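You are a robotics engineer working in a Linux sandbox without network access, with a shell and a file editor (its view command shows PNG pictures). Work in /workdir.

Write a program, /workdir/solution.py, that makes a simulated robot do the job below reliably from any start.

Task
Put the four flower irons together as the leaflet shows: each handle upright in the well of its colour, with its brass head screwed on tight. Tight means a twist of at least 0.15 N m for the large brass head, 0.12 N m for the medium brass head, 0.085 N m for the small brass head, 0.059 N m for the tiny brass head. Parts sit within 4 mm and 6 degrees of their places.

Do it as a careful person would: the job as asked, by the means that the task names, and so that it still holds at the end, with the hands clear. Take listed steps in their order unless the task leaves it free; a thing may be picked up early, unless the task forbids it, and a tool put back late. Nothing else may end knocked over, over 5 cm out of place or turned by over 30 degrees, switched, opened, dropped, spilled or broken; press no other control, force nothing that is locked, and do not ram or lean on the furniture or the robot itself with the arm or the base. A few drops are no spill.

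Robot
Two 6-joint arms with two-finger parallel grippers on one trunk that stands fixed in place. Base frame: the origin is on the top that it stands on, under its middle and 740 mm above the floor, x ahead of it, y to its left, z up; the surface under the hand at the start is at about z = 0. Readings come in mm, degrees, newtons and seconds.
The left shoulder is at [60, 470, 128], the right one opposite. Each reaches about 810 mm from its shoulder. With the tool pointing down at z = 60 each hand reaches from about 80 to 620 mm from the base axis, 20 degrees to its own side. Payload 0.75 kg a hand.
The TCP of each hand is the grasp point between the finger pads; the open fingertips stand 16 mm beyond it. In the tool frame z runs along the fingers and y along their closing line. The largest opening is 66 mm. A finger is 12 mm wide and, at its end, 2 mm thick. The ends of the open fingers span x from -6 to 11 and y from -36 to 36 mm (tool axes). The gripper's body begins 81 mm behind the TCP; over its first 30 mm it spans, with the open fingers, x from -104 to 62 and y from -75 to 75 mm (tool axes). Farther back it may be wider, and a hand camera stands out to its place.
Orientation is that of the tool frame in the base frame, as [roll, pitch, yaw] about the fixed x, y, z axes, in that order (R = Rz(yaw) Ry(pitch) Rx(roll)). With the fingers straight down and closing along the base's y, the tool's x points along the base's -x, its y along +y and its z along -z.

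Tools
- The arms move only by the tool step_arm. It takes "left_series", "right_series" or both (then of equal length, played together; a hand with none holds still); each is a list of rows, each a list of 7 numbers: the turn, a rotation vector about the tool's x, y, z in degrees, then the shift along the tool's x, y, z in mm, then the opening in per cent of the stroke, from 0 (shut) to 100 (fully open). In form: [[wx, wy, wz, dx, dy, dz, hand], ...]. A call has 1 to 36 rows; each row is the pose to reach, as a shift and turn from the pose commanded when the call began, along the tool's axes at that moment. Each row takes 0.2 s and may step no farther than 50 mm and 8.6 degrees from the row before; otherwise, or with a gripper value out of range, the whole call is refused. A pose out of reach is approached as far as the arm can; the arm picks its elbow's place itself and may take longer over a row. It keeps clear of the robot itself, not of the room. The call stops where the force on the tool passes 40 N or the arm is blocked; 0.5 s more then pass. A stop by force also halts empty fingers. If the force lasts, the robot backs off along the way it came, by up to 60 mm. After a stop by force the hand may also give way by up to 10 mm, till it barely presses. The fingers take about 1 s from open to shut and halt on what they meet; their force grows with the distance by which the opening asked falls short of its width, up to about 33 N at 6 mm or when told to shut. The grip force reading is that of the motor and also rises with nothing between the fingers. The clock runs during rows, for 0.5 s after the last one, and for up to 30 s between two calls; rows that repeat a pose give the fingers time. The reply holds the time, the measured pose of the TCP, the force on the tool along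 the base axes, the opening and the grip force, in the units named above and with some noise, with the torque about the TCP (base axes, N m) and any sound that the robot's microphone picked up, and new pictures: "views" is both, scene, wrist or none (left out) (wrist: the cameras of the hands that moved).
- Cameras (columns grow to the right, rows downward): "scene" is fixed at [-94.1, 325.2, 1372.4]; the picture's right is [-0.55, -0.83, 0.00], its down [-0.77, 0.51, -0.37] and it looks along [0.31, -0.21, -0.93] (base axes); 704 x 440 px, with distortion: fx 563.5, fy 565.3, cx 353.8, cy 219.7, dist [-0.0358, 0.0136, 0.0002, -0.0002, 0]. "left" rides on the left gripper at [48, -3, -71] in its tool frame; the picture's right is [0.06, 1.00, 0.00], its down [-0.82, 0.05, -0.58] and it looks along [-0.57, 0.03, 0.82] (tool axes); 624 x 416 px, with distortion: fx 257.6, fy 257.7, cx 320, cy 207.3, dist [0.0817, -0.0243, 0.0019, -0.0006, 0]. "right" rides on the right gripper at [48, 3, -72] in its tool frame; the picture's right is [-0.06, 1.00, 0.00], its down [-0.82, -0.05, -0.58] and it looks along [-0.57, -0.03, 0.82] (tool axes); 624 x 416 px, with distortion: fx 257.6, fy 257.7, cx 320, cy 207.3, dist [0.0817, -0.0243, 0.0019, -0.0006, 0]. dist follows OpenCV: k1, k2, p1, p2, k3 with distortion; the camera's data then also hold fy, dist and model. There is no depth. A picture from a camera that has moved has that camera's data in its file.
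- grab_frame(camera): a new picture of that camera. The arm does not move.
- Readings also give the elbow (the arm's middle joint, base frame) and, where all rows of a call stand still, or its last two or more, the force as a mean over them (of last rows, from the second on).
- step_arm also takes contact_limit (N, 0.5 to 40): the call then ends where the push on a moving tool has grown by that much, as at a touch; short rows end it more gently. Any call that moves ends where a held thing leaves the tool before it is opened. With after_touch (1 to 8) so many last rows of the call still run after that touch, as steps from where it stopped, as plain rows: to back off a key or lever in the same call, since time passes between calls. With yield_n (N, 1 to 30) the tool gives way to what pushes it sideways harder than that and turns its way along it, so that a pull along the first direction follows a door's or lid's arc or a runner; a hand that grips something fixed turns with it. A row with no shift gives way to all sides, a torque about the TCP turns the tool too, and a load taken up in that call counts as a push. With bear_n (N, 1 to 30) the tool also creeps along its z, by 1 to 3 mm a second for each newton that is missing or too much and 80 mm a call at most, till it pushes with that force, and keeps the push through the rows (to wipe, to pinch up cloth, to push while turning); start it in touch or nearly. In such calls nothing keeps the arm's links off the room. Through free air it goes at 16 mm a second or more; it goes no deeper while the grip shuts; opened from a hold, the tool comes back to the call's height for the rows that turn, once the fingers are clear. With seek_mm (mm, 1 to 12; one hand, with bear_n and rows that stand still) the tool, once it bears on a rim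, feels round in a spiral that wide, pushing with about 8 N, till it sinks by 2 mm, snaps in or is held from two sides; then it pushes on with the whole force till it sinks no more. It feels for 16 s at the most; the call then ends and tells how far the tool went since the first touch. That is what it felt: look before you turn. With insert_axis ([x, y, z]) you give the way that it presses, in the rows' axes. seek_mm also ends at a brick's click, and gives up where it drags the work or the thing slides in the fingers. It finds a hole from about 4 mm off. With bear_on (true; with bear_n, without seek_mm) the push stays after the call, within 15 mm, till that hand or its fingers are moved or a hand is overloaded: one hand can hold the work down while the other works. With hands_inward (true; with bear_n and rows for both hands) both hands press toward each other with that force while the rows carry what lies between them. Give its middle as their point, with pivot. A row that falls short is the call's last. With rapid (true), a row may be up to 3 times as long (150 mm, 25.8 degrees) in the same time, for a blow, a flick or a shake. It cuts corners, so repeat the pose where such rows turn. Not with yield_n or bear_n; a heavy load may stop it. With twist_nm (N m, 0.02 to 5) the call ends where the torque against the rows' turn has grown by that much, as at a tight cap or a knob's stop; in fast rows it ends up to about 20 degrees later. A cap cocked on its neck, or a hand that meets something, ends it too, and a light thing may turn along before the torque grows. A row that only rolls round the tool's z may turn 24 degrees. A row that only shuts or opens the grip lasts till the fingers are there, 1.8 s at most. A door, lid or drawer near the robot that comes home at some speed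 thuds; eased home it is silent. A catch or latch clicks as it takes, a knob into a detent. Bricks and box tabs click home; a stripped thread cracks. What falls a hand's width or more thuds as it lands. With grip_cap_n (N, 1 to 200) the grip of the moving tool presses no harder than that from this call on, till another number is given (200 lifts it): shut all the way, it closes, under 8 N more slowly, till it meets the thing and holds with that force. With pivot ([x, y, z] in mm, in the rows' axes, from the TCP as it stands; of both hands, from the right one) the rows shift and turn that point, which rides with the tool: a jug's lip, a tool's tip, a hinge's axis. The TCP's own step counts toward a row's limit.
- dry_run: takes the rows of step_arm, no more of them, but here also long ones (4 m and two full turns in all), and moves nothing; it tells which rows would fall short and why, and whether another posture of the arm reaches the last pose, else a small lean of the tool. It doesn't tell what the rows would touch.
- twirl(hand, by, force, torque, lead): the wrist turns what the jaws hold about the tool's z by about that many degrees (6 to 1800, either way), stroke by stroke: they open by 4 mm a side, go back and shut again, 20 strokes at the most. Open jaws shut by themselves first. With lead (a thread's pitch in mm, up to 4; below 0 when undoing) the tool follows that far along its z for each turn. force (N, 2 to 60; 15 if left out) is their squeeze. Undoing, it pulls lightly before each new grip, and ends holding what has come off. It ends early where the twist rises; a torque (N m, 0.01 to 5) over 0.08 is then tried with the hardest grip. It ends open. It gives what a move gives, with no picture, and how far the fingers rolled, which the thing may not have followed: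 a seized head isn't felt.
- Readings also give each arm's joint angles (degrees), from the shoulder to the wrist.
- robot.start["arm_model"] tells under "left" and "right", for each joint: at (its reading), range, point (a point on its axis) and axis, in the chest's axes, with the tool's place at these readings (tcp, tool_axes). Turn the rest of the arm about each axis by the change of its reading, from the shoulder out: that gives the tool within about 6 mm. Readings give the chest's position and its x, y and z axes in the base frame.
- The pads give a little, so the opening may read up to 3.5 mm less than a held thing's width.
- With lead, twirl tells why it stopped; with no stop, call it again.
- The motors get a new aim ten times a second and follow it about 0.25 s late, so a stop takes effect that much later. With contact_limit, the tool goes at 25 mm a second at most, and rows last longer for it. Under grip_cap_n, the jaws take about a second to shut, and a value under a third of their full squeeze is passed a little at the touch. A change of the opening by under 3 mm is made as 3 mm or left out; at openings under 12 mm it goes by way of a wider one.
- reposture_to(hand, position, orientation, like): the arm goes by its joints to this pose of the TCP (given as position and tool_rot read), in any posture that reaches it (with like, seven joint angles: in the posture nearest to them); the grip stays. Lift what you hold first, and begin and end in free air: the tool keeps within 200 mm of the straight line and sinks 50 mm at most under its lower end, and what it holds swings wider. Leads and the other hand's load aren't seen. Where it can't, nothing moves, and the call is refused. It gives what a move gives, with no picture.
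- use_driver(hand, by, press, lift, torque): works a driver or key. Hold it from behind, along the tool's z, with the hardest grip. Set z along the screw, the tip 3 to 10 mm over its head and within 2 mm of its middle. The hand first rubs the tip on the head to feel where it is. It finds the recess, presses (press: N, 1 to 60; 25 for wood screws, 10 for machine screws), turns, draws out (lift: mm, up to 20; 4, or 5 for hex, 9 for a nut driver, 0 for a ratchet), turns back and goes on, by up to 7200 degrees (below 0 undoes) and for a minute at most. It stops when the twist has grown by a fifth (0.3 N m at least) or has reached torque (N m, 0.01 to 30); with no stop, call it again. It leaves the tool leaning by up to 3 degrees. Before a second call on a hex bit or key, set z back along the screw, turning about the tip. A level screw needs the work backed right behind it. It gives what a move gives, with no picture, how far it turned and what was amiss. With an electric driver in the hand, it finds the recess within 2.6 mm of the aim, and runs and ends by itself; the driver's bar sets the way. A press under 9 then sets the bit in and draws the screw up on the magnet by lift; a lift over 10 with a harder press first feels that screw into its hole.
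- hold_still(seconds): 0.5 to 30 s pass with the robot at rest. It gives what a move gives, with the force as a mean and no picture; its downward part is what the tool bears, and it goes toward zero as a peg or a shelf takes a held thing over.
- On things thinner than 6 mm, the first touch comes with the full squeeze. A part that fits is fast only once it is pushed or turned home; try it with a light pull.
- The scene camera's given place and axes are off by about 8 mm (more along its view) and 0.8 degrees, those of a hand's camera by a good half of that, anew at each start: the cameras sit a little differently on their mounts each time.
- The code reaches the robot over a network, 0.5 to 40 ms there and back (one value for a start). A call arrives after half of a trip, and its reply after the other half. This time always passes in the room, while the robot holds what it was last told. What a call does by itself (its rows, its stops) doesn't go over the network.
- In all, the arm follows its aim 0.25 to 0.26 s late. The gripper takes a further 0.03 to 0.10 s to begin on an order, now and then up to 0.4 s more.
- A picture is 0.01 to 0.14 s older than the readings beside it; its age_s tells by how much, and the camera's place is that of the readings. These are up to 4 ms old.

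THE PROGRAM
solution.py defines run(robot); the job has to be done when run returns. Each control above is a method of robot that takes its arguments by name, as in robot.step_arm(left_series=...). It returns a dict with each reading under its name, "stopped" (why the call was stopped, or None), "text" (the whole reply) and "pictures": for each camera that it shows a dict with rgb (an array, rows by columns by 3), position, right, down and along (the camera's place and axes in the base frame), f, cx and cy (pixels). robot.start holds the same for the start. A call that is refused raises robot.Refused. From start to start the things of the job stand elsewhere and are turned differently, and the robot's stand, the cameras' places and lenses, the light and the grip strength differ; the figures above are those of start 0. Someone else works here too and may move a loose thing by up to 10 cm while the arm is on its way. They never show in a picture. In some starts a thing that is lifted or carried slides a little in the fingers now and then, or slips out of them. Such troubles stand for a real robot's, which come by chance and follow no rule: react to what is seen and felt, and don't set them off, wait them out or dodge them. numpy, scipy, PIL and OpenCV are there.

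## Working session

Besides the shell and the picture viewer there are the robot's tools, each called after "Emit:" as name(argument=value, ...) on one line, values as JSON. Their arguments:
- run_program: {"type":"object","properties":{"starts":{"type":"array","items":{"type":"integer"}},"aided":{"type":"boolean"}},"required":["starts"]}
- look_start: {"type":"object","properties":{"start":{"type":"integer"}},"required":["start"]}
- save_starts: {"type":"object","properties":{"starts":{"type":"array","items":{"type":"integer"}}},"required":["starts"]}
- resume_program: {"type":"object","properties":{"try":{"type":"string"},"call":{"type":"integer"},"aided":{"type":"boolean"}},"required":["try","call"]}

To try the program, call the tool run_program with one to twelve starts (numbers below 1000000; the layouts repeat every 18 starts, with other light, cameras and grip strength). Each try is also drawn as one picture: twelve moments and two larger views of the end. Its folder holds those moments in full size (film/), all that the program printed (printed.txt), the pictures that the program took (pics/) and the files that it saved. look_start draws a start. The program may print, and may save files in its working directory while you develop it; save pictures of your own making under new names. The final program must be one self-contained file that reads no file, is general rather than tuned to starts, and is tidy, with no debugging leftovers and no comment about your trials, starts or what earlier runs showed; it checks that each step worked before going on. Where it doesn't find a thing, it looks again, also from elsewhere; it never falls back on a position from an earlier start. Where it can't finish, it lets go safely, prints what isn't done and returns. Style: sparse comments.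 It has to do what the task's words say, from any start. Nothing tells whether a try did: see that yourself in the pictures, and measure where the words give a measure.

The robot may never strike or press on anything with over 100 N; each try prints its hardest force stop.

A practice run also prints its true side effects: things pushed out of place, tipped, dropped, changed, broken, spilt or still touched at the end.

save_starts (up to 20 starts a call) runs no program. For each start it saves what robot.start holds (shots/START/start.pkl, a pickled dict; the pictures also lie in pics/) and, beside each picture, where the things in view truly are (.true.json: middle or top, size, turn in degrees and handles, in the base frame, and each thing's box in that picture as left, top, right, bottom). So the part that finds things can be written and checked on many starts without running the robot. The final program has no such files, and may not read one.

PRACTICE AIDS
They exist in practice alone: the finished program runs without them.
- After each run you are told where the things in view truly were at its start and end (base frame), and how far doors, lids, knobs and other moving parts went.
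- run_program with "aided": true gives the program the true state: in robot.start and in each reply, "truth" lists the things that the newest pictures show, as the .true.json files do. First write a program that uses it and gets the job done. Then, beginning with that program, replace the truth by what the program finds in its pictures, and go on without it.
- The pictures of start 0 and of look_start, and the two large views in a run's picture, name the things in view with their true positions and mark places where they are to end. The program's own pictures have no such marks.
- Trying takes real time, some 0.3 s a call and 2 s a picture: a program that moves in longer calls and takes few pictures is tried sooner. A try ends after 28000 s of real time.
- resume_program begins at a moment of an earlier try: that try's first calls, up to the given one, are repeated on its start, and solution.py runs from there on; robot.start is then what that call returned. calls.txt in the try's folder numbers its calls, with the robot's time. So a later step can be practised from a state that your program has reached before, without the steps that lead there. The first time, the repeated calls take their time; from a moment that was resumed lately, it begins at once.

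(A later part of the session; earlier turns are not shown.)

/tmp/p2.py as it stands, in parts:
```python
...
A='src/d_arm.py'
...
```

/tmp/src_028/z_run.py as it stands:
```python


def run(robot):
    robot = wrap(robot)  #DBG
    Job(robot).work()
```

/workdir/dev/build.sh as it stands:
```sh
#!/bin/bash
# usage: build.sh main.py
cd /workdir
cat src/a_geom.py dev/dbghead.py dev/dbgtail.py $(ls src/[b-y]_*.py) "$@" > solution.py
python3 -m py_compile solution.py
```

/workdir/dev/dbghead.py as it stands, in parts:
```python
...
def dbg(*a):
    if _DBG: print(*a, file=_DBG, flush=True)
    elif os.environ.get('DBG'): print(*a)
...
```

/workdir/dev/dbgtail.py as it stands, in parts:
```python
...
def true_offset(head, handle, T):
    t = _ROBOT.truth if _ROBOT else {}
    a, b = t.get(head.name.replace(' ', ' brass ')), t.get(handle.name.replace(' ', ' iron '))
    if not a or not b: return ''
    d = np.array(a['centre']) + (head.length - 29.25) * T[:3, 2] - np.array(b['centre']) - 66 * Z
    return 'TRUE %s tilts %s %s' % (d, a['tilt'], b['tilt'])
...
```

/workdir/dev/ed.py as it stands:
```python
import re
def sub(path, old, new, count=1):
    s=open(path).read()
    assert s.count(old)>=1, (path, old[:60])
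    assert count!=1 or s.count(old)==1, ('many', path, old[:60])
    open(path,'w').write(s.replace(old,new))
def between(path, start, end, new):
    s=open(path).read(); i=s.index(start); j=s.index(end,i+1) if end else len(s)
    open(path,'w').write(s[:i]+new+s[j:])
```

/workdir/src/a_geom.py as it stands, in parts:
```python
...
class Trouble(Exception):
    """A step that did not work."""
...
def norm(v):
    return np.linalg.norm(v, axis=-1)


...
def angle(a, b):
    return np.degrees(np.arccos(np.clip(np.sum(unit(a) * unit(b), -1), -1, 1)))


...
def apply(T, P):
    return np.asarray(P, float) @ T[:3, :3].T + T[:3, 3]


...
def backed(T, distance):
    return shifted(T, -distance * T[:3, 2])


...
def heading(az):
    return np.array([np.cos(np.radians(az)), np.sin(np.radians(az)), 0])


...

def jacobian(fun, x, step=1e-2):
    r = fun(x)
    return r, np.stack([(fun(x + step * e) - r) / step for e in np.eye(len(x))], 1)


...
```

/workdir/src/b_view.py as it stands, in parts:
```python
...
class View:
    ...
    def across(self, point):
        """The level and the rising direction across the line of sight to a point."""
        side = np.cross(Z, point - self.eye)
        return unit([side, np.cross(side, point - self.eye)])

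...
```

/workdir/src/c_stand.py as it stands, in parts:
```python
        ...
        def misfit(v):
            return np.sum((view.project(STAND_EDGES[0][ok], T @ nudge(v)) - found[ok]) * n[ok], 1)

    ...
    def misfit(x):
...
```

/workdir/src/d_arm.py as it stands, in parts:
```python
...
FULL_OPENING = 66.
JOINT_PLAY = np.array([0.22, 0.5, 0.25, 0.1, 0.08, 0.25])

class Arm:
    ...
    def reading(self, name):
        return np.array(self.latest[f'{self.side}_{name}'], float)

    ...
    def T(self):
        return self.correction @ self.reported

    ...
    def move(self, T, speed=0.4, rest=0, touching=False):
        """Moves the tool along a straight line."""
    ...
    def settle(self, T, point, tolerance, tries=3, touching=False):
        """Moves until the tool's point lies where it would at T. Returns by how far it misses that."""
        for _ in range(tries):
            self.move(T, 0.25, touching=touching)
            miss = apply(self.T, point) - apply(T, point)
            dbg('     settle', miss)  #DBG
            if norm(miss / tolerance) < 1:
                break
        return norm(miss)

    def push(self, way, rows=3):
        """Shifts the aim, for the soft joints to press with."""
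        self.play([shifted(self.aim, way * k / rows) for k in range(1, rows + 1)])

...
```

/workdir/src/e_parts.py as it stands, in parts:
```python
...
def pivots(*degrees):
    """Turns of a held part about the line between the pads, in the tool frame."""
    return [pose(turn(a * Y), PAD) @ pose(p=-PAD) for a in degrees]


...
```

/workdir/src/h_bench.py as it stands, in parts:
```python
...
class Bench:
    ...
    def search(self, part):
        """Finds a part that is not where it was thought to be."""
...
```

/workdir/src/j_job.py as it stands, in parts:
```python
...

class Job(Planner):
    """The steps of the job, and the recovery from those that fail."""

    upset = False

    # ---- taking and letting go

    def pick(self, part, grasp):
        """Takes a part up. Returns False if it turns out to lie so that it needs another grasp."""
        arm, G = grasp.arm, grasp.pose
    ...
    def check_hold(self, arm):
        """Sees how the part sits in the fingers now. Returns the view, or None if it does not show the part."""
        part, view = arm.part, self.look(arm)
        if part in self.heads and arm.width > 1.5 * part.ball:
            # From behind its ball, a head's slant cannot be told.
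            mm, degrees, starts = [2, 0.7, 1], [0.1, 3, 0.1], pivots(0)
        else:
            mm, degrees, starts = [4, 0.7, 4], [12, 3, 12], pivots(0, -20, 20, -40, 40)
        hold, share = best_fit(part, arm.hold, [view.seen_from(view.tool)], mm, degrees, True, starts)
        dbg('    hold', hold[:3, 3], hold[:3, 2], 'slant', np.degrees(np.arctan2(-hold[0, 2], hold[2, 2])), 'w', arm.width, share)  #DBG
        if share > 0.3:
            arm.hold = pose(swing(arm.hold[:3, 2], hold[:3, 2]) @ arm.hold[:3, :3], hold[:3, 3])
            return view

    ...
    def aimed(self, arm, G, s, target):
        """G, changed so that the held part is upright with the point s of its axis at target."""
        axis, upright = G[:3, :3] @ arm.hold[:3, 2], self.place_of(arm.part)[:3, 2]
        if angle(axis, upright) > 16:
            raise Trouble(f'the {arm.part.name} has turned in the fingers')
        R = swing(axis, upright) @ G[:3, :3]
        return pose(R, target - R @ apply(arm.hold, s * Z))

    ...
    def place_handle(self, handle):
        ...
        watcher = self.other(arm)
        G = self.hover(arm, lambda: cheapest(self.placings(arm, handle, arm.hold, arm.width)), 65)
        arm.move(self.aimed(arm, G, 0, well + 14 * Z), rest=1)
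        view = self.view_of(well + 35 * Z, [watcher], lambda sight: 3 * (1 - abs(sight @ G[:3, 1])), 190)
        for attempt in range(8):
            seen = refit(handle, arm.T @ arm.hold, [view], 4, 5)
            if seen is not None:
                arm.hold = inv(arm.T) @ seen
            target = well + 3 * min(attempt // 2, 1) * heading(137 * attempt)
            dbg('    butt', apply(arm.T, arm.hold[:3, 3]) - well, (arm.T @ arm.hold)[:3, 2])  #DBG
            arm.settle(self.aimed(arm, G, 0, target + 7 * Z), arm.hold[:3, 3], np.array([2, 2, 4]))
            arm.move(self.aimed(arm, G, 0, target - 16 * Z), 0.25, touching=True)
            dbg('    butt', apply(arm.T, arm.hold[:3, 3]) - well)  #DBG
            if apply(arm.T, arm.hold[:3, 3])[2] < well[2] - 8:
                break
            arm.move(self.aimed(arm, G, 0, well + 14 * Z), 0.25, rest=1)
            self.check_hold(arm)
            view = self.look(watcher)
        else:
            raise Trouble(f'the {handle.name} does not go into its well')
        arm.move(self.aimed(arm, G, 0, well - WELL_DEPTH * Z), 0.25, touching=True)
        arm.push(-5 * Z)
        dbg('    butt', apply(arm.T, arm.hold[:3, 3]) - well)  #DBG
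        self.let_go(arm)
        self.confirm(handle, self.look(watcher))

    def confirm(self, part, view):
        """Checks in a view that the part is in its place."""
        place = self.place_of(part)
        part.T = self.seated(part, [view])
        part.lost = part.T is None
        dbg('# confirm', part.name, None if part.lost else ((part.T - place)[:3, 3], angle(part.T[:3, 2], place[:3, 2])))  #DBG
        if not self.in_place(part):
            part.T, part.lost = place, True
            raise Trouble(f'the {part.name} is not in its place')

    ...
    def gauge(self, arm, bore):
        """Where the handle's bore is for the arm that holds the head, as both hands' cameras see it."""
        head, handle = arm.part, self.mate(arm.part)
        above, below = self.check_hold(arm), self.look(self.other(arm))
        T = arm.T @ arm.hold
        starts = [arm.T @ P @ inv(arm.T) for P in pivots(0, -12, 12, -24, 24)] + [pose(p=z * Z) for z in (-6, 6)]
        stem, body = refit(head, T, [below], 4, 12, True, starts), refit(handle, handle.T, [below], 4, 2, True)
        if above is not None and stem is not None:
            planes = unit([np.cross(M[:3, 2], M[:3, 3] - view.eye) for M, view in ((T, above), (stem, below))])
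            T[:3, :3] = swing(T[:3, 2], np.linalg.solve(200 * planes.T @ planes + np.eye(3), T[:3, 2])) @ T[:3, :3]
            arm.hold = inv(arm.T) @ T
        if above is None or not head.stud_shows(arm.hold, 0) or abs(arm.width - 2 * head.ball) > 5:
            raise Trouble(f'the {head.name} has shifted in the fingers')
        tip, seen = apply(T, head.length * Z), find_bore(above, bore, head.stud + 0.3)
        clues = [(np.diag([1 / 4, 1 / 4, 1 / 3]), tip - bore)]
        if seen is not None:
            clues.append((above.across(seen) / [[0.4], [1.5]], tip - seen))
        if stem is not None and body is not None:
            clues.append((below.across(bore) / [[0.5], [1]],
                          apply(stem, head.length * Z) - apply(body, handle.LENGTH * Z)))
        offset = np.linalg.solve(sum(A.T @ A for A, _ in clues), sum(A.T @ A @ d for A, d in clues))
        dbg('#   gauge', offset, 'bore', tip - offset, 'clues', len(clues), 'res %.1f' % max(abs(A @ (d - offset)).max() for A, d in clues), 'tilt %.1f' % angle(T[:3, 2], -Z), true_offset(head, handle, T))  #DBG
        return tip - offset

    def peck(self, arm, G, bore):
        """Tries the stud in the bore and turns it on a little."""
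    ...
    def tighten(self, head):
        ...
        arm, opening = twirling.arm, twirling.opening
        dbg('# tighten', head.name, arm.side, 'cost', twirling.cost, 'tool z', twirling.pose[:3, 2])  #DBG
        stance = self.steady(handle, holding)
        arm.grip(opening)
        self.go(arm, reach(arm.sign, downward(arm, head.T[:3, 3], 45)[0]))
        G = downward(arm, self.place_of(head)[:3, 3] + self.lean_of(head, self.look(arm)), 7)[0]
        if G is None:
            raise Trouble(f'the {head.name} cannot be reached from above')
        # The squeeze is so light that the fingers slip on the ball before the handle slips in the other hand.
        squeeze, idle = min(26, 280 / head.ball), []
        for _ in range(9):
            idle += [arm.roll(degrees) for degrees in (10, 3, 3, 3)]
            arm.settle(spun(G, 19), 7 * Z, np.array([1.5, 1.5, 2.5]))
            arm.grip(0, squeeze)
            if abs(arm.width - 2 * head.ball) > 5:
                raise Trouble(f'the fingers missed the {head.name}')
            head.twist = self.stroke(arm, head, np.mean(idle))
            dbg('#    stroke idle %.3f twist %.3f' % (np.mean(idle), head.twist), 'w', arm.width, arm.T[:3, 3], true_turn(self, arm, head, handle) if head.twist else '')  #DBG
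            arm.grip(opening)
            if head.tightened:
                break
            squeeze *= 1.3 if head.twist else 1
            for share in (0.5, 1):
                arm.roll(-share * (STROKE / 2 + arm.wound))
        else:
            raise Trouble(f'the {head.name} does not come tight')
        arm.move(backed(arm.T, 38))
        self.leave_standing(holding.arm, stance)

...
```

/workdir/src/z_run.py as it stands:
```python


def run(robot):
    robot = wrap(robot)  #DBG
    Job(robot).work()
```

```bash
cd /workdir; cat > /tmp/hs.py <<'E'
import glob,re,numpy as np,collections
num=lambda s:np.array([float(x) for x in s.split()])
cnt=collections.Counter(); A=[]
for f in sorted(glob.glob('runs/03[389]_*/dbg.txt')+glob.glob('runs/04*/dbg.txt')):
    L=open(f).read().split('\n'); n=0; last=None; pre=None
    for i,l in enumerate(L):
        m=re.match(r'\s+settle \[([^\]]*)\]',l)
        if m: pre=num(m[1])
        if re.match(r'\s+butt \[[^\]]*\] \[',l): n+=1; last=True
        elif last and (m:=re.match(r'\s+butt \[([^\]]*)\]$',l)):
            A.append((*num(m[1]),n,*pre)); last=False
        if l.startswith('#') and n:
            cnt[n]+=1
            if n>2: print(f,l[:40],n)
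            n=0
print(sorted(cnt.items())); A=np.array(A)
S=A[A[:,2]>-8]; print(S.round(1))
S=A[A[:,2]<=-8]; print(np.percentile(np.linalg.norm(S[:,:2],axis=1),[50,90,100]),np.percentile(S[:,2],[0,50,90,100]))
E
python3 /tmp/hs.py
```

```text
runs/033_start101/dbg.txt # confirm red handle (array([-0.29,  2.3 4
runs/033_start101/dbg.txt # confirm blue handle (array([ 1.17,  3. 4
runs/033_start107/dbg.txt # confirm yellow handle (array([ 1.31,   4
runs/040_start1010/dbg.txt # confirm blue handle (array([ 0.25,  0. 4
runs/040_start1013/dbg.txt # confirm blue handle (array([ 0.43,  2. 7
runs/040_start1014/dbg.txt # confirm yellow handle (array([ 0.21,   4
runs/040_start1016/dbg.txt # TROUBLE the yellow handle does not go  8
[(1, 96), (2, 30), (4, 5), (7, 1), (8, 1)]
[[ 1.8 -0.9 -3.5  1.   0.2  0.7 -0.6]
 [ 0.6 -0.7 -3.5  2.   0.6 -0.2  1.8]
 [ 1.4 -3.9 -1.   3.   0.8 -0.9  1.8]
 [ 3.6 -3.8 -0.3  1.  -0.9 -0.5 -0.5]
 [ 2.2 -2.9 -1.9  1.  -0.2 -0.3  3.4]
 [ 0.7 -2.  -3.2  2.  -1.1 -0.7  2.4]
 [ 2.2 -3.9 -1.1  3.   0.2 -0.1  0.2]
 [ 3.5  0.3 -2.8  1.  -0.7  1.2 -1.3]
 [-0.7  0.6 -6.2  1.  -0.7  0.6 -0.7]
 [ 1.1 -1.2 -3.   1.   0.  -0.6  1.5]
 [ 0.4 -1.4 -6.9  1.  -1.   0.8 -1.2]
 [ 1.2 -1.  -4.8  1.   0.9  0.5  0.5]
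 [ 0.4 -1.5 -5.5  1.   0.8  0.8  0.1]
 [-0.1 -1.9 -3.6  1.   0.9 -1.2  1.5]
 [ 2.6 -2.1 -3.2  1.  -0.  -1.4 -0. ]
 [ 0.8 -2.6 -3.9  1.  -0.4  0.4  2.4]
 [ 0.7 -1.1 -7.1  2.  -0.4 -0.   2.7]
 [ 1.4 -5.6 -1.5  3.  -0.4 -0.9  1.2]
 [ 3.3 -1.2 -2.9  1.  -0.2  0.8  0.7]
 [ 1.1 -0.5 -7.5  1.  -0.6 -0.4  0.8]
 [ 1.  -1.3 -6.6  1.   0.4  2.   0.8]
 [ 0.8 -3.8  0.6  1.  -1.2 -0.7 -2.5]
 [ 0.8 -1.4 -7.1  1.  -0.6 -0.5  1.5]
 [ 2.8 -1.3 -2.6  1.   0.8  0.4 -1.4]
 [ 2.6 -3.3 -2.1  1.  -1.6 -1.1  1. ]
 [ 0.8 -1.6 -4.1  1.   0.4  0.3 -0.6]
 [ 0.4 -0.8 -6.3  1.   0.5  1.5 -1.2]
 [ 1.1 -1.5 -5.8  1.  -0.4  1.3 -0.8]
 [ 2.3 -2.9 -3.2  1.  -1.2  1.3 -0.4]
 [ 0.6 -0.6 -7.5  1.   0.8  1.2  1.6]
 [ 1.8 -5.  -1.3  1.  -0.7  0.6  0.5]
 [-1.5 -2.1 -3.2  1.  -0.5  0.6 -1.4]
 [ 3.5 -1.1 -4.7  1.   0.7  1.4 -2.1]
 [-0.7  1.7 -6.6  1.   0.4 -0.3  2.8]
 [ 1.4 -0.5 -6.9  1.   0.8 -1.5  2.2]
 [ 2.7 -1.6 -3.   2.   1.  -0.2  0.8]
 [ 2.2 -4.9 -1.1  3.  -0.8  0.2  0.4]
 [-0.7 -2.  -6.4  1.  -1.5 -0.3  0.4]
 [-0.8 -1.4 -6.7  1.   0.  -0.9  6.4]
 [ 5.4 -2.3 -2.7  1.  -0.1 -0.   0.6]
 [ 0.5 -0.5 -6.9  2.  -1.7  1.   0.4]
 [ 3.5 -5.2 -0.1  3.  -0.5 -1.   0.2]
 [ 1.7  3.3 -7.8  4.   1.1 -0.5  2.1]
 [-0.7  0.1 -6.4  5.   0.  -1.5  1.5]
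 [ 5.5 -5.8 -1.   6.  -0.   1.2  2.2]
 [ 0.5  0.2 -7.5  1.   0.  -0.7  0.2]
 [ 0.4 -2.6 -3.3  1.  -0.2  0.5  1.1]
 [ 0.5 -1.7 -3.8  2.  -0.5 -0.5  3.2]
 [-0.2 -4.3 -2.   3.  -0.9  2.3 -1.5]
 [ 2.  -1.1 -5.   1.   0.8 -0.   0.6]
 [ 1.  -2.  -2.5  1.  -0.3  1.  -2.7]
 [ 3.7 -2.9 -1.8  2.  -0.   0.2 -2.5]
 [ 2.8 -3.5 -1.4  3.   0.1 -0.   0.3]
 [ 2.9  1.9 -3.   4.  -0.1  0.9  2.1]
 [-3.2 -1.6 -2.2  5.   0.5 -1.1  2.2]
 [ 5.6 -3.9 -1.8  6.   0.1 -0.3  1.6]
 [ 2.1  2.1 -2.4  7.   1.1  0.3  2.3]
 [-1.7 -6.2 -1.1  8.   0.2  1.  -2.5]
 [-0.3 -0.1 -7.7  1.  -0.3  0.7  0.4]]
[0.94099469 1.76377423 3.51461235] [-17.9   -13.255  -9.267  -8.02 ]
```

```bash
cd /workdir; python3 - <<'E'
import sys; sys.path.insert(0,'dev')
from ed import *
sub('src/d_arm.py','''        for _ in range(tries):
            self.move(T, 0.25, touching=touching)
''','''        for _ in range(tries):
            sag = self.sag
            self.move(T, 0.25, touching=touching)
''')
sub('src/d_arm.py','''                break
        return norm(miss)
''','''                break
            if not touching and self.reading('wrist_force') @ miss > BLOCKED:
                self.sag = sag
                raise Trouble(f'the {self.side} hand has met something')
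        return norm(miss)
''')
sub('src/d_arm.py','''JOINT_PLAY =''','''BLOCKED = 130.  # force times shortfall, in N mm, that friction does not account for
JOINT_PLAY =''')
sub('src/j_job.py','''            mm, degrees, starts = [2, 0.7, 1], [0.1, 3, 0.1], pivots(0)
        else:
            mm, degrees, starts = [4, 0.7, 4], [12, 3, 12], pivots(0, -20, 20, -40, 40)
''','''            mm, degrees, starts, enough = [2, 0.7, 1], [0.1, 3, 0.1], pivots(0), 0.15
        else:
            mm, degrees, starts, enough = [4, 0.7, 4], [12, 3, 12], pivots(0, -20, 20, -40, 40), 0.3
''')
sub('src/j_job.py','''        if share > 0.3:
''','''        if share > enough:
''')
between('src/j_job.py','''            target = well + 3 * min(attempt // 2, 1)''','''            arm.move(self.aimed(arm, G, 0, well + 14 * Z), 0.25, rest=1)
            self.check_hold''','''            dbg('    butt', apply(arm.T, arm.hold[:3, 3]) - well, (arm.T @ arm.hold)[:3, 2])  #DBG
            if self.enters(arm, G, well + 3 * min(attempt // 2, 1) * heading(137 * attempt)):
                break
''')
sub('src/j_job.py','''    def confirm(self, part, view):''','''    def enters(self, arm, G, mouth):
        """Lowers the held handle, steering it off the well's rim. Returns whether it has gone in."""
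        butt = arm.hold[:3, 3]
        arm.settle(self.aimed(arm, G, 0, mouth + 7 * Z), butt, np.array([2, 2, 4]))
        arm.move(self.aimed(arm, G, 0, mouth - 16 * Z), 0.25, touching=True)
        for nudges_left in (3, 2, 1, 0):
            miss = apply(arm.T, butt) - mouth
            dbg('    rim', miss, arm.reading('wrist_force'))  #DBG
            if miss[2] < -8 or not nudges_left:
                return miss[2] < -8
            arm.push(-miss * [1, 1, 0] - 3 * Z)

    def confirm(self, part, view):''')
between('src/j_job.py','''        clues = [(np.diag([1 / 4''','''        return tip - offset''','''        clues = [(np.diag([1 / 4, 1 / 4, 1 / 3]), tip - bore)]
        if stem is not None and body is not None:
            clues.append((below.across(bore) / [[0.5], [1]],
                          apply(stem, head.length * Z) - apply(body, handle.LENGTH * Z)))
        if seen is not None:
            clues.append((above.across(seen) / [[0.4], [1.5]], tip - seen))
        offset, discord = combine(clues)
        if discord > 5 and seen is not None:
            offset = combine(clues[:-1])[0]
        dbg('#   gauge', offset, 'bore', tip - offset, 'clues', len(clues), 'res %.1f' % discord, 'tilt %.1f' % angle(T[:3, 2], -Z), true_offset(head, handle, T))  #DBG
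''')
sub('src/a_geom.py','''def jacobian(fun''','''def combine(clues):
    """The vector that best fits pairs of a weight matrix and an estimate, and the worst weighted misfit."""
    x = np.linalg.solve(sum(A.T @ A for A, _ in clues), sum(A.T @ A @ d for A, d in clues))
    return x, max(abs(A @ (d - x)).max() for A, d in clues)


def jacobian(fun''')
sub('src/j_job.py','''        # The squeeze is so light''','''        arm.settle(backed(G, head.ball + 14), 7 * Z, np.array([2.5, 2.5, 5]), 2)
        # The squeeze is so light''')
E
sed -n '/def place_handle/,/def confirm/p' src/j_job.py; dev/build.sh src/z_run.py
```

```text
    def place_handle(self, handle):
        well = self.well(handle)
        for part in self.loose():
            if part is not handle and part.T is not None and sphere_gaps(
                    carried(part.T, part.spheres), chain(well, well + 40 * Z, WELL_RADIUS)).min() < 2:
                self.take(part, only_aside=True)
        arm = self.take(handle)
        watcher = self.other(arm)
        G = self.hover(arm, lambda: cheapest(self.placings(arm, handle, arm.hold, arm.width)), 65)
        arm.move(self.aimed(arm, G, 0, well + 14 * Z), rest=1)
        view = self.view_of(well + 35 * Z, [watcher], lambda sight: 3 * (1 - abs(sight @ G[:3, 1])), 190)
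        for attempt in range(8):
            seen = refit(handle, arm.T @ arm.hold, [view], 4, 5)
            if seen is not None:
                arm.hold = inv(arm.T) @ seen
            dbg('    butt', apply(arm.T, arm.hold[:3, 3]) - well, (arm.T @ arm.hold)[:3, 2])  #DBG
            if self.enters(arm, G, well + 3 * min(attempt // 2, 1) * heading(137 * attempt)):
                break
            arm.move(self.aimed(arm, G, 0, well + 14 * Z), 0.25, rest=1)
            self.check_hold(arm)
            view = self.look(watcher)
        else:
            raise Trouble(f'the {handle.name} does not go into its well')
        arm.move(self.aimed(arm, G, 0, well - WELL_DEPTH * Z), 0.25, touching=True)
        arm.push(-5 * Z)
        dbg('    butt', apply(arm.T, arm.hold[:3, 3]) - well)  #DBG
        self.let_go(arm)
        self.confirm(handle, self.look(watcher))

    def enters(self, arm, G, mouth):
        """Lowers the held handle, steering it off the well's rim. Returns whether it has gone in."""
        butt = arm.hold[:3, 3]
        arm.settle(self.aimed(arm, G, 0, mouth + 7 * Z), butt, np.array([2, 2, 4]))
        arm.move(self.aimed(arm, G, 0, mouth - 16 * Z), 0.25, touching=True)
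        for nudges_left in (3, 2, 1, 0):
            miss = apply(arm.T, butt) - mouth
            dbg('    rim', miss, arm.reading('wrist_force'))  #DBG
            if miss[2] < -8 or not nudges_left:
                return miss[2] < -8
            arm.push(-miss * [1, 1, 0] - 3 * Z)

    def confirm(self, part, view):
```

Emit:
run_program(starts=[1017,1018,1019,1020,1021,1022,1023,1024,1025], aided=false)

```text
start 1017: the program ran to its end; ended at 1257 s after 824 calls; force stops 0; side effects: none; picture: runs/041_start1017/film.png
truly, at the start (base frame, mm): red iron handle middle [331.0, 378.0, 22.0], turned -83.0 degrees; green iron handle middle [315.0, 497.0, 22.0], turned -83.0 degrees; blue iron handle middle [338.0, 318.0, 22.0], turned -83.0 degrees; yellow iron handle middle [323.0, 437.0, 22.0], turned -83.0 degrees; large brass head middle [369.0, 113.0, 13.0], turned -152.0 degrees; medium brass head middle [444.0, -293.0, 10.0], turned -81.0 degrees; small brass head middle [105.0, -332.0, 8.0], turned -121.0 degrees; tiny brass head middle [300.0, -277.0, 45.0], turned -90.0 degrees; leaflet middle [499.0, 36.0, 133.0], turned -85.0 degrees; handle rest middle [327.0, 407.0, 7.0], turned -83.0 degrees; drilled block middle [300.0, -247.0, 21.0], turned -90.0 degrees
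truly, at the end (base frame, mm): red iron handle middle [283.0, 169.0, 76.0], turned -36.0 degrees; green iron handle middle [283.0, 102.0, 76.0], turned -74.0 degrees; blue iron handle middle [283.0, 37.0, 76.0], turned -150.0 degrees; yellow iron handle middle [283.0, -29.0, 76.0], turned -112.0 degrees; large brass head middle [283.0, 169.0, 182.0], turned -7.0 degrees; medium brass head middle [283.0, 102.0, 177.0], turned -61.0 degrees; small brass head middle [283.0, 37.0, 174.0], turned -50.0 degrees; tiny brass head middle [283.0, -29.0, 171.0], turned -122.0 degrees; handle rest middle [326.0, 408.0, 7.0], turned -83.0 degrees; drilled block middle [300.0, -247.0, 21.0], turned -90.0 degrees
Trouble: the blue handle has slipped out of the fingers
Trouble: the yellow handle sits badly in the fingers
The large head is on the red handle, tightened with 0.21 N m.
The medium head is on the green handle, tightened with 0.22 N m.
The small head is on the blue handle, tightened with 0.14 N m.
The tiny head is on the yellow handle, tightened with 0.09 N m.

start 1018: the program ran to its end; ended at 1043 s after 739 calls; force stops 0; side effects: none; picture: runs/041_start1018/film.png
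truly, at the start (base frame, mm): red iron handle middle [338.0, 350.0, 22.0], turned -60.0 degrees; green iron handle middle [278.0, 455.0, 22.0], turned -60.0 degrees; blue iron handle middle [367.0, 298.0, 22.0], turned -60.0 degrees; yellow iron handle middle [308.0, 403.0, 22.0], turned -60.0 degrees; large brass head middle [447.0, -467.0, 13.0], turned 176.0 degrees; medium brass head middle [465.0, -367.0, 10.0], turned 43.0 degrees; small brass head middle [271.0, -375.0, 8.0], turned 55.0 degrees; tiny brass head middle [358.0, -325.0, 45.0], turned -90.0 degrees; drilled block middle [358.0, -295.0, 21.0], turned -90.0 degrees; leaflet middle [539.0, -45.0, 133.0], turned -85.0 degrees; handle rest middle [323.0, 377.0, 7.0], turned -60.0 degrees
truly, at the end (base frame, mm): red iron handle middle [333.0, 118.0, 76.0], turned -52.0 degrees; green iron handle middle [333.0, 52.0, 76.0], turned -62.0 degrees; blue iron handle middle [333.0, -13.0, 76.0], turned -66.0 degrees; yellow iron handle middle [333.0, -79.0, 76.0], turned -90.0 degrees; large brass head middle [333.0, 118.0, 182.0], turned -51.0 degrees; medium brass head middle [333.0, 52.0, 177.0], turned -57.0 degrees; small brass head middle [333.0, -13.0, 174.0], turned -64.0 degrees; tiny brass head middle [333.0, -79.0, 171.0], turned -125.0 degrees; handle rest middle [321.0, 378.0, 7.0], turned -60.0 degrees; drilled block middle [357.0, -295.0, 21.0], turned -90.0 degrees
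The large head is on the red handle, tightened with 0.26 N m.
The medium head is on the green handle, tightened with 0.23 N m.
The small head is on the blue handle, tightened with 0.26 N m.
The tiny head is on the yellow handle, tightened with 0.12 N m.

start 1019: the program ran to its end; ended at 1030 s after 727 calls; force stops 0; side effects: none; picture: runs/041_start1019/film.png
truly, at the start (base frame, mm): red iron handle middle [304.0, 322.0, 22.0], turned -103.0 degrees; green iron handle middle [331.0, 439.0, 22.0], turned -103.0 degrees; blue iron handle middle [291.0, 263.0, 22.0], turned -103.0 degrees; yellow iron handle middle [317.0, 380.0, 22.0], turned -103.0 degrees; large brass head middle [482.0, -260.0, 13.0], turned 82.0 degrees; medium brass head middle [331.0, -137.0, 10.0], turned 169.0 degrees; small brass head middle [182.0, -335.0, 8.0], turned -42.0 degrees; tiny brass head middle [358.0, -325.0, 45.0], turned -90.0 degrees; drilled block middle [358.0, -295.0, 21.0], turned -90.0 degrees; handle rest middle [311.0, 351.0, 7.0], turned -103.0 degrees; leaflet middle [625.0, 85.0, 133.0], turned -92.0 degrees
truly, at the end (base frame, mm): red iron handle middle [333.0, 119.0, 76.0], turned 147.0 degrees; green iron handle middle [332.0, 53.0, 76.0], turned -72.0 degrees; blue iron handle middle [332.0, -13.0, 76.0], turned -66.0 degrees; yellow iron handle middle [333.0, -79.0, 76.0], turned -84.0 degrees; large brass head middle [333.0, 119.0, 182.0], turned -50.0 degrees; medium brass head middle [332.0, 52.0, 177.0], turned -63.0 degrees; small brass head middle [332.0, -13.0, 174.0], turned -52.0 degrees; tiny brass head middle [333.0, -79.0, 171.0], turned -118.0 degrees; handle rest middle [311.0, 351.0, 7.0],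 turned -103.0 degrees; drilled block middle [358.0, -295.0, 21.0], turned -90.0 degrees
The large head is on the red handle, tightened with 0.23 N m.
The medium head is on the green handle, tightened with 0.16 N m.
The small head is on the blue handle, tightened with 0.15 N m.
The tiny head is on the yellow handle, tightened with 0.11 N m.

start 1020: the program ran to its end; ended at 1066 s after 748 calls; force stops 0; side effects: none; picture: runs/041_start1020/film.png
truly, at the start (base frame, mm): red iron handle middle [336.0, 343.0, 22.0], turned -58.0 degrees; green iron handle middle [273.0, 445.0, 22.0], turned -58.0 degrees; blue iron handle middle [368.0, 292.0, 22.0], turned -58.0 degrees; yellow iron handle middle [305.0, 394.0, 22.0], turned -58.0 degrees; large brass head middle [157.0, -141.0, 13.0], turned -30.0 degrees; medium brass head middle [312.0, -305.0, 10.0], turned 164.0 degrees; small brass head middle [429.0, 41.0, 8.0], turned -141.0 degrees; tiny brass head middle [426.0, -238.0, 45.0], turned -89.0 degrees; handle rest middle [320.0, 369.0, 7.0], turned -58.0 degrees; drilled block middle [426.0, -208.0, 21.0], turned -89.0 degrees; leaflet middle [610.0, 7.0, 133.0], turned -89.0 degrees
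truly, at the end (base frame, mm): red iron handle middle [333.0, 119.0, 76.0], turned 149.0 degrees; green iron handle middle [334.0, 52.0, 76.0], turned -71.0 degrees; blue iron handle middle [333.0, -13.0, 76.0], turned -67.0 degrees; yellow iron handle middle [334.0, -79.0, 76.0], turned -81.0 degrees; large brass head middle [333.0, 119.0, 182.0], turned -47.0 degrees; medium brass head middle [334.0, 51.0, 177.0], turned -57.0 degrees; small brass head middle [333.0, -13.0, 174.0], turned -162.0 degrees; tiny brass head middle [334.0, -79.0, 171.0], turned -117.0 degrees; handle rest middle [319.0, 370.0, 7.0], turned -58.0 degrees; drilled block middle [425.0, -208.0, 21.0], turned -89.0 degrees
The large head is on the red handle, tightened with 0.25 N m.
The medium head is on the green handle, tightened with 0.21 N m.
The small head is on the blue handle, tightened with 0.24 N m.
The tiny head is on the yellow handle, tightened with 0.14 N m.

start 1021: the program ran to its end; ended at 958 s after 689 calls; force stops 0; side effects: none; picture: runs/041_start1021/film.png
truly, at the start (base frame, mm): red iron handle middle [281.0, 286.0, 22.0], turned -95.0 degrees; green iron handle middle [291.0, 405.0, 22.0], turned -95.0 degrees; blue iron handle middle [276.0, 226.0, 22.0], turned -95.0 degrees; yellow iron handle middle [286.0, 345.0, 22.0], turned -95.0 degrees; large brass head middle [264.0, -103.0, 13.0], turned -95.0 degrees; medium brass head middle [264.0, -433.0, 10.0], turned 111.0 degrees; small brass head middle [203.0, -200.0, 8.0], turned 57.0 degrees; tiny brass head middle [446.0, -397.0, 45.0], turned -68.0 degrees; handle rest middle [284.0, 315.0, 7.0], turned -95.0 degrees; leaflet middle [587.0, -4.0, 133.0], turned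 -101.0 degrees; drilled block middle [435.0, -369.0, 21.0], turned -68.0 degrees
truly, at the end (base frame, mm): red iron handle middle [333.0, 69.0, 76.0], turned 137.0 degrees; green iron handle middle [333.0, 3.0, 76.0], turned -62.0 degrees; blue iron handle middle [334.0, -63.0, 76.0], turned -80.0 degrees; yellow iron handle middle [332.0, -129.0, 76.0], turned -104.0 degrees; large brass head middle [333.0, 70.0, 182.0], turned 112.0 degrees; medium brass head middle [333.0, 5.0, 177.0], turned -55.0 degrees; small brass head middle [334.0, -63.0, 174.0], turned -79.0 degrees; tiny brass head middle [332.0, -129.0, 171.0], turned 6.0 degrees; handle rest middle [284.0, 315.0, 7.0], turned -95.0 degrees; drilled block middle [434.0, -369.0, 21.0], turned -69.0 degrees; cream rose middle [212.0, 805.0, 71.0], turned 180.0 degrees
The large head is on the red handle, tightened with 0.22 N m.
The medium head is on the green handle, tightened with 0.19 N m.
The small head is on the blue handle, tightened with 0.15 N m.
The tiny head is on the yellow handle, tightened with 0.11 N m.

start 1022: the program ran to its end; ended at 1081 s after 739 calls; force stops 0; side effects: none; picture: runs/041_start1022/film.png
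truly, at the start (base frame, mm): red iron handle middle [295.0, 310.0, 22.0], turned -56.0 degrees; green iron handle middle [227.0, 409.0, 22.0], turned -56.0 degrees; blue iron handle middle [328.0, 261.0, 22.0], turned -56.0 degrees; yellow iron handle middle [261.0, 360.0, 22.0], turned -56.0 degrees; large brass head middle [340.0, -58.0, 13.0], turned 94.0 degrees; medium brass head middle [235.0, -175.0, 10.0], turned 81.0 degrees; small brass head middle [464.0, -451.0, 8.0], turned -121.0 degrees; leaflet middle [548.0, 66.0, 133.0], turned -90.0 degrees; drilled block middle [215.0, -378.0, 21.0], turned -57.0 degrees; handle rest middle [278.0, 335.0, 7.0], turned -56.0 degrees
truly, at the end (base frame, mm): red iron handle middle [283.0, 69.0, 76.0], turned 150.0 degrees; green iron handle middle [283.0, 3.0, 76.0], turned -95.0 degrees; blue iron handle middle [283.0, -64.0, 76.0], turned -30.0 degrees; yellow iron handle middle [283.0, -129.0, 76.0], turned -86.0 degrees; large brass head middle [283.0, 69.0, 182.0], turned -35.0 degrees; medium brass head middle [283.0, 3.0, 177.0], turned -57.0 degrees; small brass head middle [283.0, -64.0, 174.0], turned -77.0 degrees; tiny brass head middle [283.0, -129.0, 171.0], turned -86.0 degrees; drilled block middle [215.0, -378.0, 21.0], turned -57.0 degrees; handle rest middle [276.0, 336.0, 7.0], turned -56.0 degrees; cream rose middle [162.0, 805.0, 71.0], turned 180.0 degrees
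Trouble: the blue handle has slipped out of the fingers
The large head is on the red handle, tightened with 0.21 N m.
The medium head is on the green handle, tightened with 0.20 N m.
The small head is on the blue handle, tightened with 0.16 N m.
The tiny head is on the yellow handle, tightened with 0.11 N m.

start 1023: the program ran to its end; ended at 1023 s after 718 calls; force stops 0; side effects: none; picture: runs/041_start1023/film.png
truly, at the start (base frame, mm): red iron handle middle [290.0, 356.0, 22.0], turned -115.0 degrees; green iron handle middle [341.0, 464.0, 22.0], turned -115.0 degrees; blue iron handle middle [264.0, 302.0, 22.0], turned -115.0 degrees; yellow iron handle middle [315.0, 410.0, 22.0], turned -115.0 degrees; large brass head middle [391.0, -268.0, 13.0], turned 84.0 degrees; medium brass head middle [356.0, -69.0, 10.0], turned -180.0 degrees; small brass head middle [274.0, -95.0, 8.0], turned -154.0 degrees; tiny brass head middle [239.0, -302.0, 45.0], turned -94.0 degrees; leaflet middle [529.0, 43.0, 133.0], turned -88.0 degrees; handle rest middle [302.0, 383.0, 7.0], turned -115.0 degrees; drilled block middle [241.0, -272.0, 21.0], turned -94.0 degrees
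truly, at the end (base frame, mm): red iron handle middle [233.0, 169.0, 76.0], turned 142.0 degrees; green iron handle middle [233.0, 102.0, 76.0], turned -87.0 degrees; blue iron handle middle [233.0, 37.0, 76.0], turned -89.0 degrees; yellow iron handle middle [232.0, -30.0, 76.0], turned 132.0 degrees; large brass head middle [232.0, 168.0, 182.0], turned -51.0 degrees; medium brass head middle [233.0, 103.0, 177.0], turned -77.0 degrees; small brass head middle [233.0, 37.0, 174.0], turned -49.0 degrees; tiny brass head middle [232.0, -30.0, 171.0], turned -125.0 degrees; handle rest middle [302.0, 383.0, 7.0], turned -115.0 degrees; drilled block middle [241.0, -272.0, 21.0], turned -94.0 degrees; grey stock box middle [548.0, -380.0, 29.0], turned -88.0 degrees
The large head is on the red handle, tightened with 0.23 N m.
The medium head is on the green handle, tightened with 0.24 N m.
The small head is on the blue handle, tightened with 0.17 N m.
The tiny head is on the yellow handle, tightened with 0.09 N m.

start 1024: the program ran to its end; ended at 983 s after 676 calls; force stops 0; side effects: none; picture: runs/041_start1024/film.png
truly, at the start (base frame, mm): red iron handle middle [289.0, 249.0, 22.0], turned -103.0 degrees; green iron handle middle [315.0, 366.0, 22.0], turned -103.0 degrees; blue iron handle middle [275.0, 190.0, 22.0], turned -103.0 degrees; yellow iron handle middle [302.0, 307.0, 22.0], turned -103.0 degrees; large brass head middle [224.0, -37.0, 13.0], turned 79.0 degrees; medium brass head middle [408.0, -297.0, 10.0], turned 107.0 degrees; small brass head middle [197.0, -163.0, 8.0], turned 101.0 degrees; tiny brass head middle [308.0, -385.0, 45.0], turned -89.0 degrees; handle rest middle [295.0, 278.0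, 7.0], turned -103.0 degrees; leaflet middle [577.0, 71.0, 133.0], turned -88.0 degrees; drilled block middle [308.0, -355.0, 21.0], turned -89.0 degrees
truly, at the end (base frame, mm): red iron handle middle [284.0, 70.0, 76.0], turned 146.0 degrees; green iron handle middle [283.0, 2.0, 76.0], turned -93.0 degrees; blue iron handle middle [283.0, -63.0, 76.0], turned -75.0 degrees; yellow iron handle middle [283.0, -129.0, 76.0], turned -89.0 degrees; large brass head middle [284.0, 70.0, 182.0], turned -66.0 degrees; medium brass head middle [283.0, 2.0, 177.0], turned -47.0 degrees; small brass head middle [283.0, -63.0, 174.0], turned -70.0 degrees; tiny brass head middle [283.0, -129.0, 171.0], turned -32.0 degrees; drilled block middle [307.0, -356.0, 21.0], turned -89.0 degrees; handle rest middle [295.0, 279.0, 7.0], turned -103.0 degrees
The large head is on the red handle, tightened with 0.27 N m.
The medium head is on the green handle, tightened with 0.25 N m.
The small head is on the blue handle, tightened with 0.20 N m.
The tiny head is on the yellow handle, tightened with 0.14 N m.

start 1025: the program ran to its end; ended at 1047 s after 716 calls; force stops 0; side effects: none; picture: runs/041_start1025/film.png
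truly, at the start (base frame, mm): red iron handle middle [360.0, 333.0, 22.0], turned -69.0 degrees; green iron handle middle [317.0, 444.0, 22.0], turned -69.0 degrees; blue iron handle middle [382.0, 277.0, 22.0], turned -69.0 degrees; yellow iron handle middle [338.0, 389.0, 22.0], turned -69.0 degrees; large brass head middle [280.0, -341.0, 13.0], turned 61.0 degrees; medium brass head middle [233.0, -194.0, 10.0], turned 155.0 degrees; small brass head middle [326.0, -69.0, 45.0], turned -158.0 degrees; tiny brass head middle [447.0, -280.0, 45.0], turned -66.0 degrees; drilled block middle [435.0, -253.0, 21.0], turned -66.0 degrees; handle rest middle [349.0, 361.0, 7.0], turned -69.0 degrees; leaflet middle [637.0, 20.0, 133.0], turned -90.0 degrees
truly, at the end (base frame, mm): red iron handle middle [332.0, 119.0, 76.0], turned 145.0 degrees; green iron handle middle [332.0, 53.0, 76.0], turned -81.0 degrees; blue iron handle middle [333.0, -12.0, 76.0], turned -95.0 degrees; yellow iron handle middle [332.0, -79.0, 76.0], turned -81.0 degrees; large brass head middle [332.0, 119.0, 182.0], turned -52.0 degrees; medium brass head middle [332.0, 53.0, 177.0], turned -65.0 degrees; small brass head middle [332.0, -12.0, 174.0], turned 153.0 degrees; tiny brass head middle [332.0, -79.0, 171.0], turned -82.0 degrees; handle rest middle [349.0, 361.0, 7.0], turned -69.0 degrees; drilled block middle [435.0, -253.0, 21.0], turned -66.0 degrees
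The large head is on the red handle, tightened with 0.24 N m.
The medium head is on the green handle, tightened with 0.23 N m.
The small head is on the blue handle, tightened with 0.16 N m.
The tiny head is on the yellow handle, tightened with 0.12 N m.
```

```bash
cd /workdir; cat > /tmp/tw.py <<'E'
import glob,re,numpy as np,collections
free=collections.defaultdict(list); fin=collections.defaultdict(list); fm=collections.defaultdict(list); weak=collections.defaultdict(list); n=collections.defaultdict(list)
for f in sorted(glob.glob('runs/03[389]_*/dbg.txt')+glob.glob('runs/04*/dbg.txt')):
    cur=[];k=None
    for l in open(f):
        if l.startswith('# tighten'): k=l.split()[2]; cur=[]; cnt=0
        if m:=re.match(r'\s+felt (\S+)',l): cur.append(float(m[1]))
        if m:=re.search(r'stroke idle (\S+) twist (\S+)',l):
            t=float(m[2]); cnt+=1
            if t==0: free[k]+=cur; fm[k].append(np.mean(cur) if cur else 0)
            else: (fin if t>1.3*dict(large=.15,medium=.12,small=.085,tiny=.059)[k] else weak)[k].append(t); n[k].append(cnt)
            cur=[]
np.set_printoptions(precision=3,suppress=True,linewidth=200)
for k in free: print(k,'free',np.percentile(free[k],[1,10,50,90,99]),'stroke means',np.percentile(fm[k],[1,10,50,90,99]),'\n   final',np.sort(fin[k]),'\n   weak',np.sort(weak[k]),'strokes',collections.Counter(n[k]))
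E
python3 /tmp/tw.py; for f in runs/041_*/dbg.txt; do grep -c '    rim' $f; done | paste -sd' '; for f in runs/041_*/dbg.txt; do grep -c 'butt.*\] \[' $f; done | paste -sd' '; n=$(grep -n 'sits badly' runs/041_start1017/dbg.txt | cut -d: -f1); sed -n "$((n-12)),$((n+3))p" runs/041_start1017/dbg.txt | cut -c1-170;  sed -n "1190,1200p" runs/040_start1015/dbg.txt | cut -c1-170
```

```text
large free [-0.017  0.004  0.03   0.057  0.081] stroke means [0.006 0.016 0.029 0.044 0.059] 
   final [0.198 0.207 0.207 0.207 0.21  0.213 0.215 0.216 0.218 0.218 0.221 0.221 0.222 0.223 0.223 0.226 0.228 0.23  0.23  0.232 0.234 0.237 0.245 0.245 0.249 0.25  0.259 0.262 0.264 0.265 0.267 0.271 0.274
 0.279 0.294 0.297 0.303 0.308 0.315 0.342 0.364] 
   weak [0.135 0.167 0.176 0.177 0.179 0.189 0.193 0.194 0.195 0.195] strokes Counter({4: 41, 5: 6, 6: 2, 1: 1, 2: 1})
medium free [-0.035 -0.01   0.022  0.053  0.081] stroke means [-0.008  0.007  0.022  0.036  0.053] 
   final [0.163 0.171 0.174 0.175 0.176 0.183 0.185 0.186 0.186 0.189 0.195 0.196 0.197 0.2   0.201 0.202 0.203 0.204 0.206 0.207 0.211 0.212 0.213 0.217 0.217 0.218 0.222 0.226 0.227 0.227 0.235 0.241 0.241
 0.244 0.246 0.246 0.254 0.258 0.271 0.286 0.341 0.403] 
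   weak [0.104 0.123 0.141] strokes Counter({4: 41, 5: 4})
small free [-0.045 -0.012  0.017  0.048  0.072] stroke means [-0.021  0.002  0.018  0.032  0.047] 
   final [0.116 0.118 0.128 0.132 0.132 0.134 0.137 0.137 0.148 0.149 0.152 0.153 0.154 0.155 0.156 0.157 0.159 0.159 0.16  0.162 0.162 0.163 0.166 0.166 0.171 0.173 0.174 0.178 0.186 0.189 0.192 0.195 0.195
 0.197 0.204 0.217 0.217 0.225 0.236 0.241 0.256 0.273] 
   weak [0.089 0.103] strokes Counter({4: 41, 5: 2, 6: 1})
tiny free [-0.046 -0.018  0.009  0.038  0.058] stroke means [-0.02  -0.005  0.009  0.024  0.035] 
   final [0.077 0.079 0.089 0.089 0.089 0.093 0.094 0.098 0.106 0.107 0.107 0.107 0.108 0.108 0.109 0.109 0.11  0.111 0.111 0.112 0.114 0.117 0.117 0.117 0.118 0.119 0.119 0.12  0.124 0.127 0.128 0.13  0.133
 0.134 0.135 0.135 0.135 0.139 0.141 0.147 0.148 0.153] 
   weak [0.071] strokes Counter({4: 38, 5: 3, 1: 2})
4 9 5 5 6 4 6 5 5
4 5 4 4 4 4 4 4 4
   [call 628 picture {'camera': 'left'}]
      refit yellow handle 10 shift [-3.86  0.44  3.81] axis [-0.45  0.66  7.37] 43 0.55
      refit yellow handle 10 shift [-4.34  0.5   4.1 ] axis [-0.45  0.71  7.64] 43 0.54
      refit yellow handle 10 shift [-4.8   0.57  4.33] axis [-0.44  0.77  7.93] 44 0.56
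      refit yellow handle 10 shift [-4.29  0.51  4.05] axis [-0.45  0.72  7.67] 43 0.54
      refit yellow handle 10 shift [-2.7   0.3   3.39] axis [-0.44  0.51  6.43] 42 0.54
      refit yellow handle 26 shift [-5.6   0.68  4.67] axis [-0.43  0.88  8.61] 45 0.56
      refit yellow handle 26 shift [-4.97  0.61  4.23] axis [-0.43  0.82  8.31] 44 0.55
      refit yellow handle 26 shift [-5.56  0.69  4.69] axis [-0.43  0.89  8.63] 44 0.54
      refit yellow handle 26 shift [-5.54  0.69  4.68] axis [-0.43  0.89  8.63] 44 0.54
      refit yellow handle 26 shift [-5.41  0.62  4.5 ] axis [-0.43  0.82  8.34] 44 0.55
    hold [68.01 -0.35 13.19] [-1.    0.02  0.02] slant 88.58639198392837 w 20.8 0.5555555555555556
# TROUBLE the yellow handle sits badly in the fingers 
# lay down yellow handle [115.35 216.87  29.86]
   left 36 rows at [115.44 213.1  184.39] lag [-0.79  1.53  2.25] F [-0.5 -0.3  0.3] w 20.6 33.1 t 970.4  
   left 5 rows at [115.67 218.39 102.56] lag [0.51 1.61 1.72] F [-1.1  1.1  1.3] w 20.6 32.9 t 971.9  
     settle [0.11 0.13 1.63]
   left 3 rows at [354.4  297.13  29.57] lag [ 3.49 -0.6   2.62] F [ 1.1 -0.3  3.7] w 21.6 33.2 t 832.3  {'grip_cap_n': 200}
   left 7 rows at [351.32 297.76  92.23] lag [-1.55  1.25 -7.23] F [ 0.2  0.5 -3.1] w 21.6 33.4 t 834.2  
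   [call 562 picture {'camera': 'left'}]
      refit yellow handle 10 shift [-1.95  0.17  1.03] axis [-0.48  0.05  0.85] 66 0.86
      refit yellow handle 10 shift [-1.95  0.17  1.03] axis [-0.48  0.05  0.85] 66 0.86
      refit yellow handle 10 shift [-1.95  0.17  1.03] axis [-0.47  0.05  0.85] 66 0.86
      refit yellow handle 10 shift [-1.94  0.17  1.03] axis [-0.47  0.06  0.84] 65 0.86
      refit yellow handle 10 shift [ 5.93  0.8  -0.19] axis [-3.82  1.66  8.2 ] 22 0.32
    hold [63.84  0.13 43.25] [-0.88  0.   -0.48] slant 118.69274539244843 w 21.6 0.8571428571428571
# TROUBLE the yellow handle sits badly in the fingers 
```

```bash
cd /workdir; python3 - <<'E'
import sys; sys.path.insert(0,'dev')
from ed import *
sub('src/j_job.py','''        squeeze, idle = min(26, 280 / head.ball), []
''','''        squeeze, idle, resisted = min(26, 280 / head.ball), [], False
''')
sub('src/j_job.py','''            if head.tightened:
                break
            squeeze *= 1.3 if head.twist else 1
''','''            if head.tightened and (resisted or head.twist > head.tight + TWIST_DOUBT):
                break
            if head.twist:
                squeeze, resisted = 1.3 * squeeze, True
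''')
sub('src/j_job.py','''class Job(Planner):
''','''TWIST_DOUBT = 0.045  # N m; a twist with less than this to spare is followed by a firmer stroke


class Job(Planner):
''')
E
dev/build.sh src/z_run.py; grep -H '^# moved\|^# search\|^# boxed\|^# lay\|TROUBLE' runs/04[01]_*/dbg.txt | sed 's/runs.//; s/.dbg.txt//' | cut -c1-130; grep -H '^# lean' runs/04[01]_*/dbg.txt | python3 -c "
import sys,re,numpy as np
v=[np.linalg.norm([float(x) for x in re.search(r'\[([^\]]*)\]',l)[1].split()]) for l in sys.stdin]; print(len(v),np.percentile(v,[50,75,90,100]),sum(x>3 for x in v))"
```

```text
040_start1008:# TROUBLE the large head is not seen in the fingers 
040_start1008:# search large head [445.71 -83.29  29.8 ]
040_start1008:# TROUBLE the large head is not seen in the fingers 
040_start1008:# search large head [444.68 -78.38  28.71]
040_start1008:# TROUBLE the large head is not seen in the fingers 
040_start1008:# search large head [441.86 -75.19  28.02]
040_start1008:# TROUBLE the large head is not seen in the fingers 
040_start1008:# search large head [438.96 -69.34  29.89]
040_start1008:# TROUBLE the large head is not seen in the fingers 
040_start1008:# search large head [441.03 -66.69  29.91]
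040_start1008:# TROUBLE the large head has shifted in the fingers 
040_start1008:# lay down large head [ 397.91 -274.14   21.74]
040_start1008:# TROUBLE the yellow handle has slipped out of the fingers 
040_start1008:# search yellow handle [328.07 350.26  20.  ]
040_start1009:# boxed in? large head 6.6582615017942794 False 6.064915259967316
040_start1009:# boxed in? small head 10.0339579355228 True 6.443372362652734
040_start1009:# lay down small head [ 168.76 -134.62   19.34]
040_start1009:# TROUBLE the red handle has slipped out of the fingers 
040_start1009:# search red handle [210.95 273.49  20.  ]
040_start1009:# TROUBLE the blue handle has slipped out of the fingers 
040_start1009:# search blue handle [177.24 235.15  20.  ]
040_start1009:# TROUBLE the yellow handle has slipped out of the fingers 
040_start1009:# search yellow handle [172.73 354.92  20.  ]
040_start1009:# TROUBLE the right arm stopped in row 2 (right hand): the held thing left the tool 
040_start1009:# TROUBLE the right arm stopped in row 1 (right hand): the force on the tool passed its limit at 46 N (the readings 
040_start1010:# boxed in? small head 11.362787505199996 True 10.388389271139108
040_start1010:# lay down small head [463.35 361.55  23.75]
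040_start1011:# boxed in? small head 5.093979978473161 False 3.5417845687821523
040_start1013:# boxed in? large head 4.905898521089242 False 3.7551525070727663
040_start1013:# boxed in? medium head 4.414655766016944 False 3.211909619354665
040_start1014:# boxed in? small head 5.27779294504389 True 3.319731036282907
040_start1014:# lay down small head [146.   219.88  19.55]
040_start1015:# boxed in? small head 6.863412333822957 False 4.291465827463651
040_start1015:# TROUBLE the blue handle has slipped out of the fingers 
040_start1015:# search blue handle [277.39 177.39  20.  ]
040_start1015:# TROUBLE the yellow handle sits badly in the fingers 
040_start1015:# lay down yellow handle [ 83.43 236.78  22.29]
040_start1015:# TROUBLE the tiny head does not go into its handle 
040_start1015:# lay down tiny head [ 150.35 -275.1    18.41]
040_start1016:# boxed in? large head 5.026821168371182 False 3.4636094766546917
040_start1016:# TROUBLE the yellow handle does not go into its well 
040_start1016:# lay down yellow handle [464.24 476.57  25.97]
041_start1017:# boxed in? large head 8.342308923043454 False 5.758947530797166
041_start1017:# search tiny head None
041_start1017:# TROUBLE the blue handle has slipped out of the fingers 
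041_start1017:# search blue handle [272.48 311.31  20.  ]
041_start1017:# TROUBLE the yellow handle sits badly in the fingers 
041_start1017:# lay down yellow handle [115.35 216.87  29.86]
041_start1017:# moved True [ 0.  0.  0.  0.  0. -0.]
041_start1017:# search tiny head [ 441.5  -286.74    3.31]
041_start1017:# moved False [-0.05 16.55 -0.16 -3.03  0.15  2.87]
041_start1019:# boxed in? medium head 7.618631592387329 True 7.618631592387329
041_start1019:# lay down medium head [ 199.75 -223.52   26.76]
041_start1021:# boxed in? large head 5.743285993395725 False 5.743285993395725
041_start1022:# boxed in? large head 9.034095999986127 True 9.034095999986127
041_start1022:# lay down large head [ 349.72 -306.5    25.5 ]
041_start1022:# TROUBLE the blue handle has slipped out of the fingers 
041_start1022:# search blue handle [272.66 225.58  20.  ]
041_start1024:# boxed in? large head 6.761416827640594 False 6.761416827640594
134 [ 1.17167645  1.68525189  2.57644862 11.26953859] 8
```

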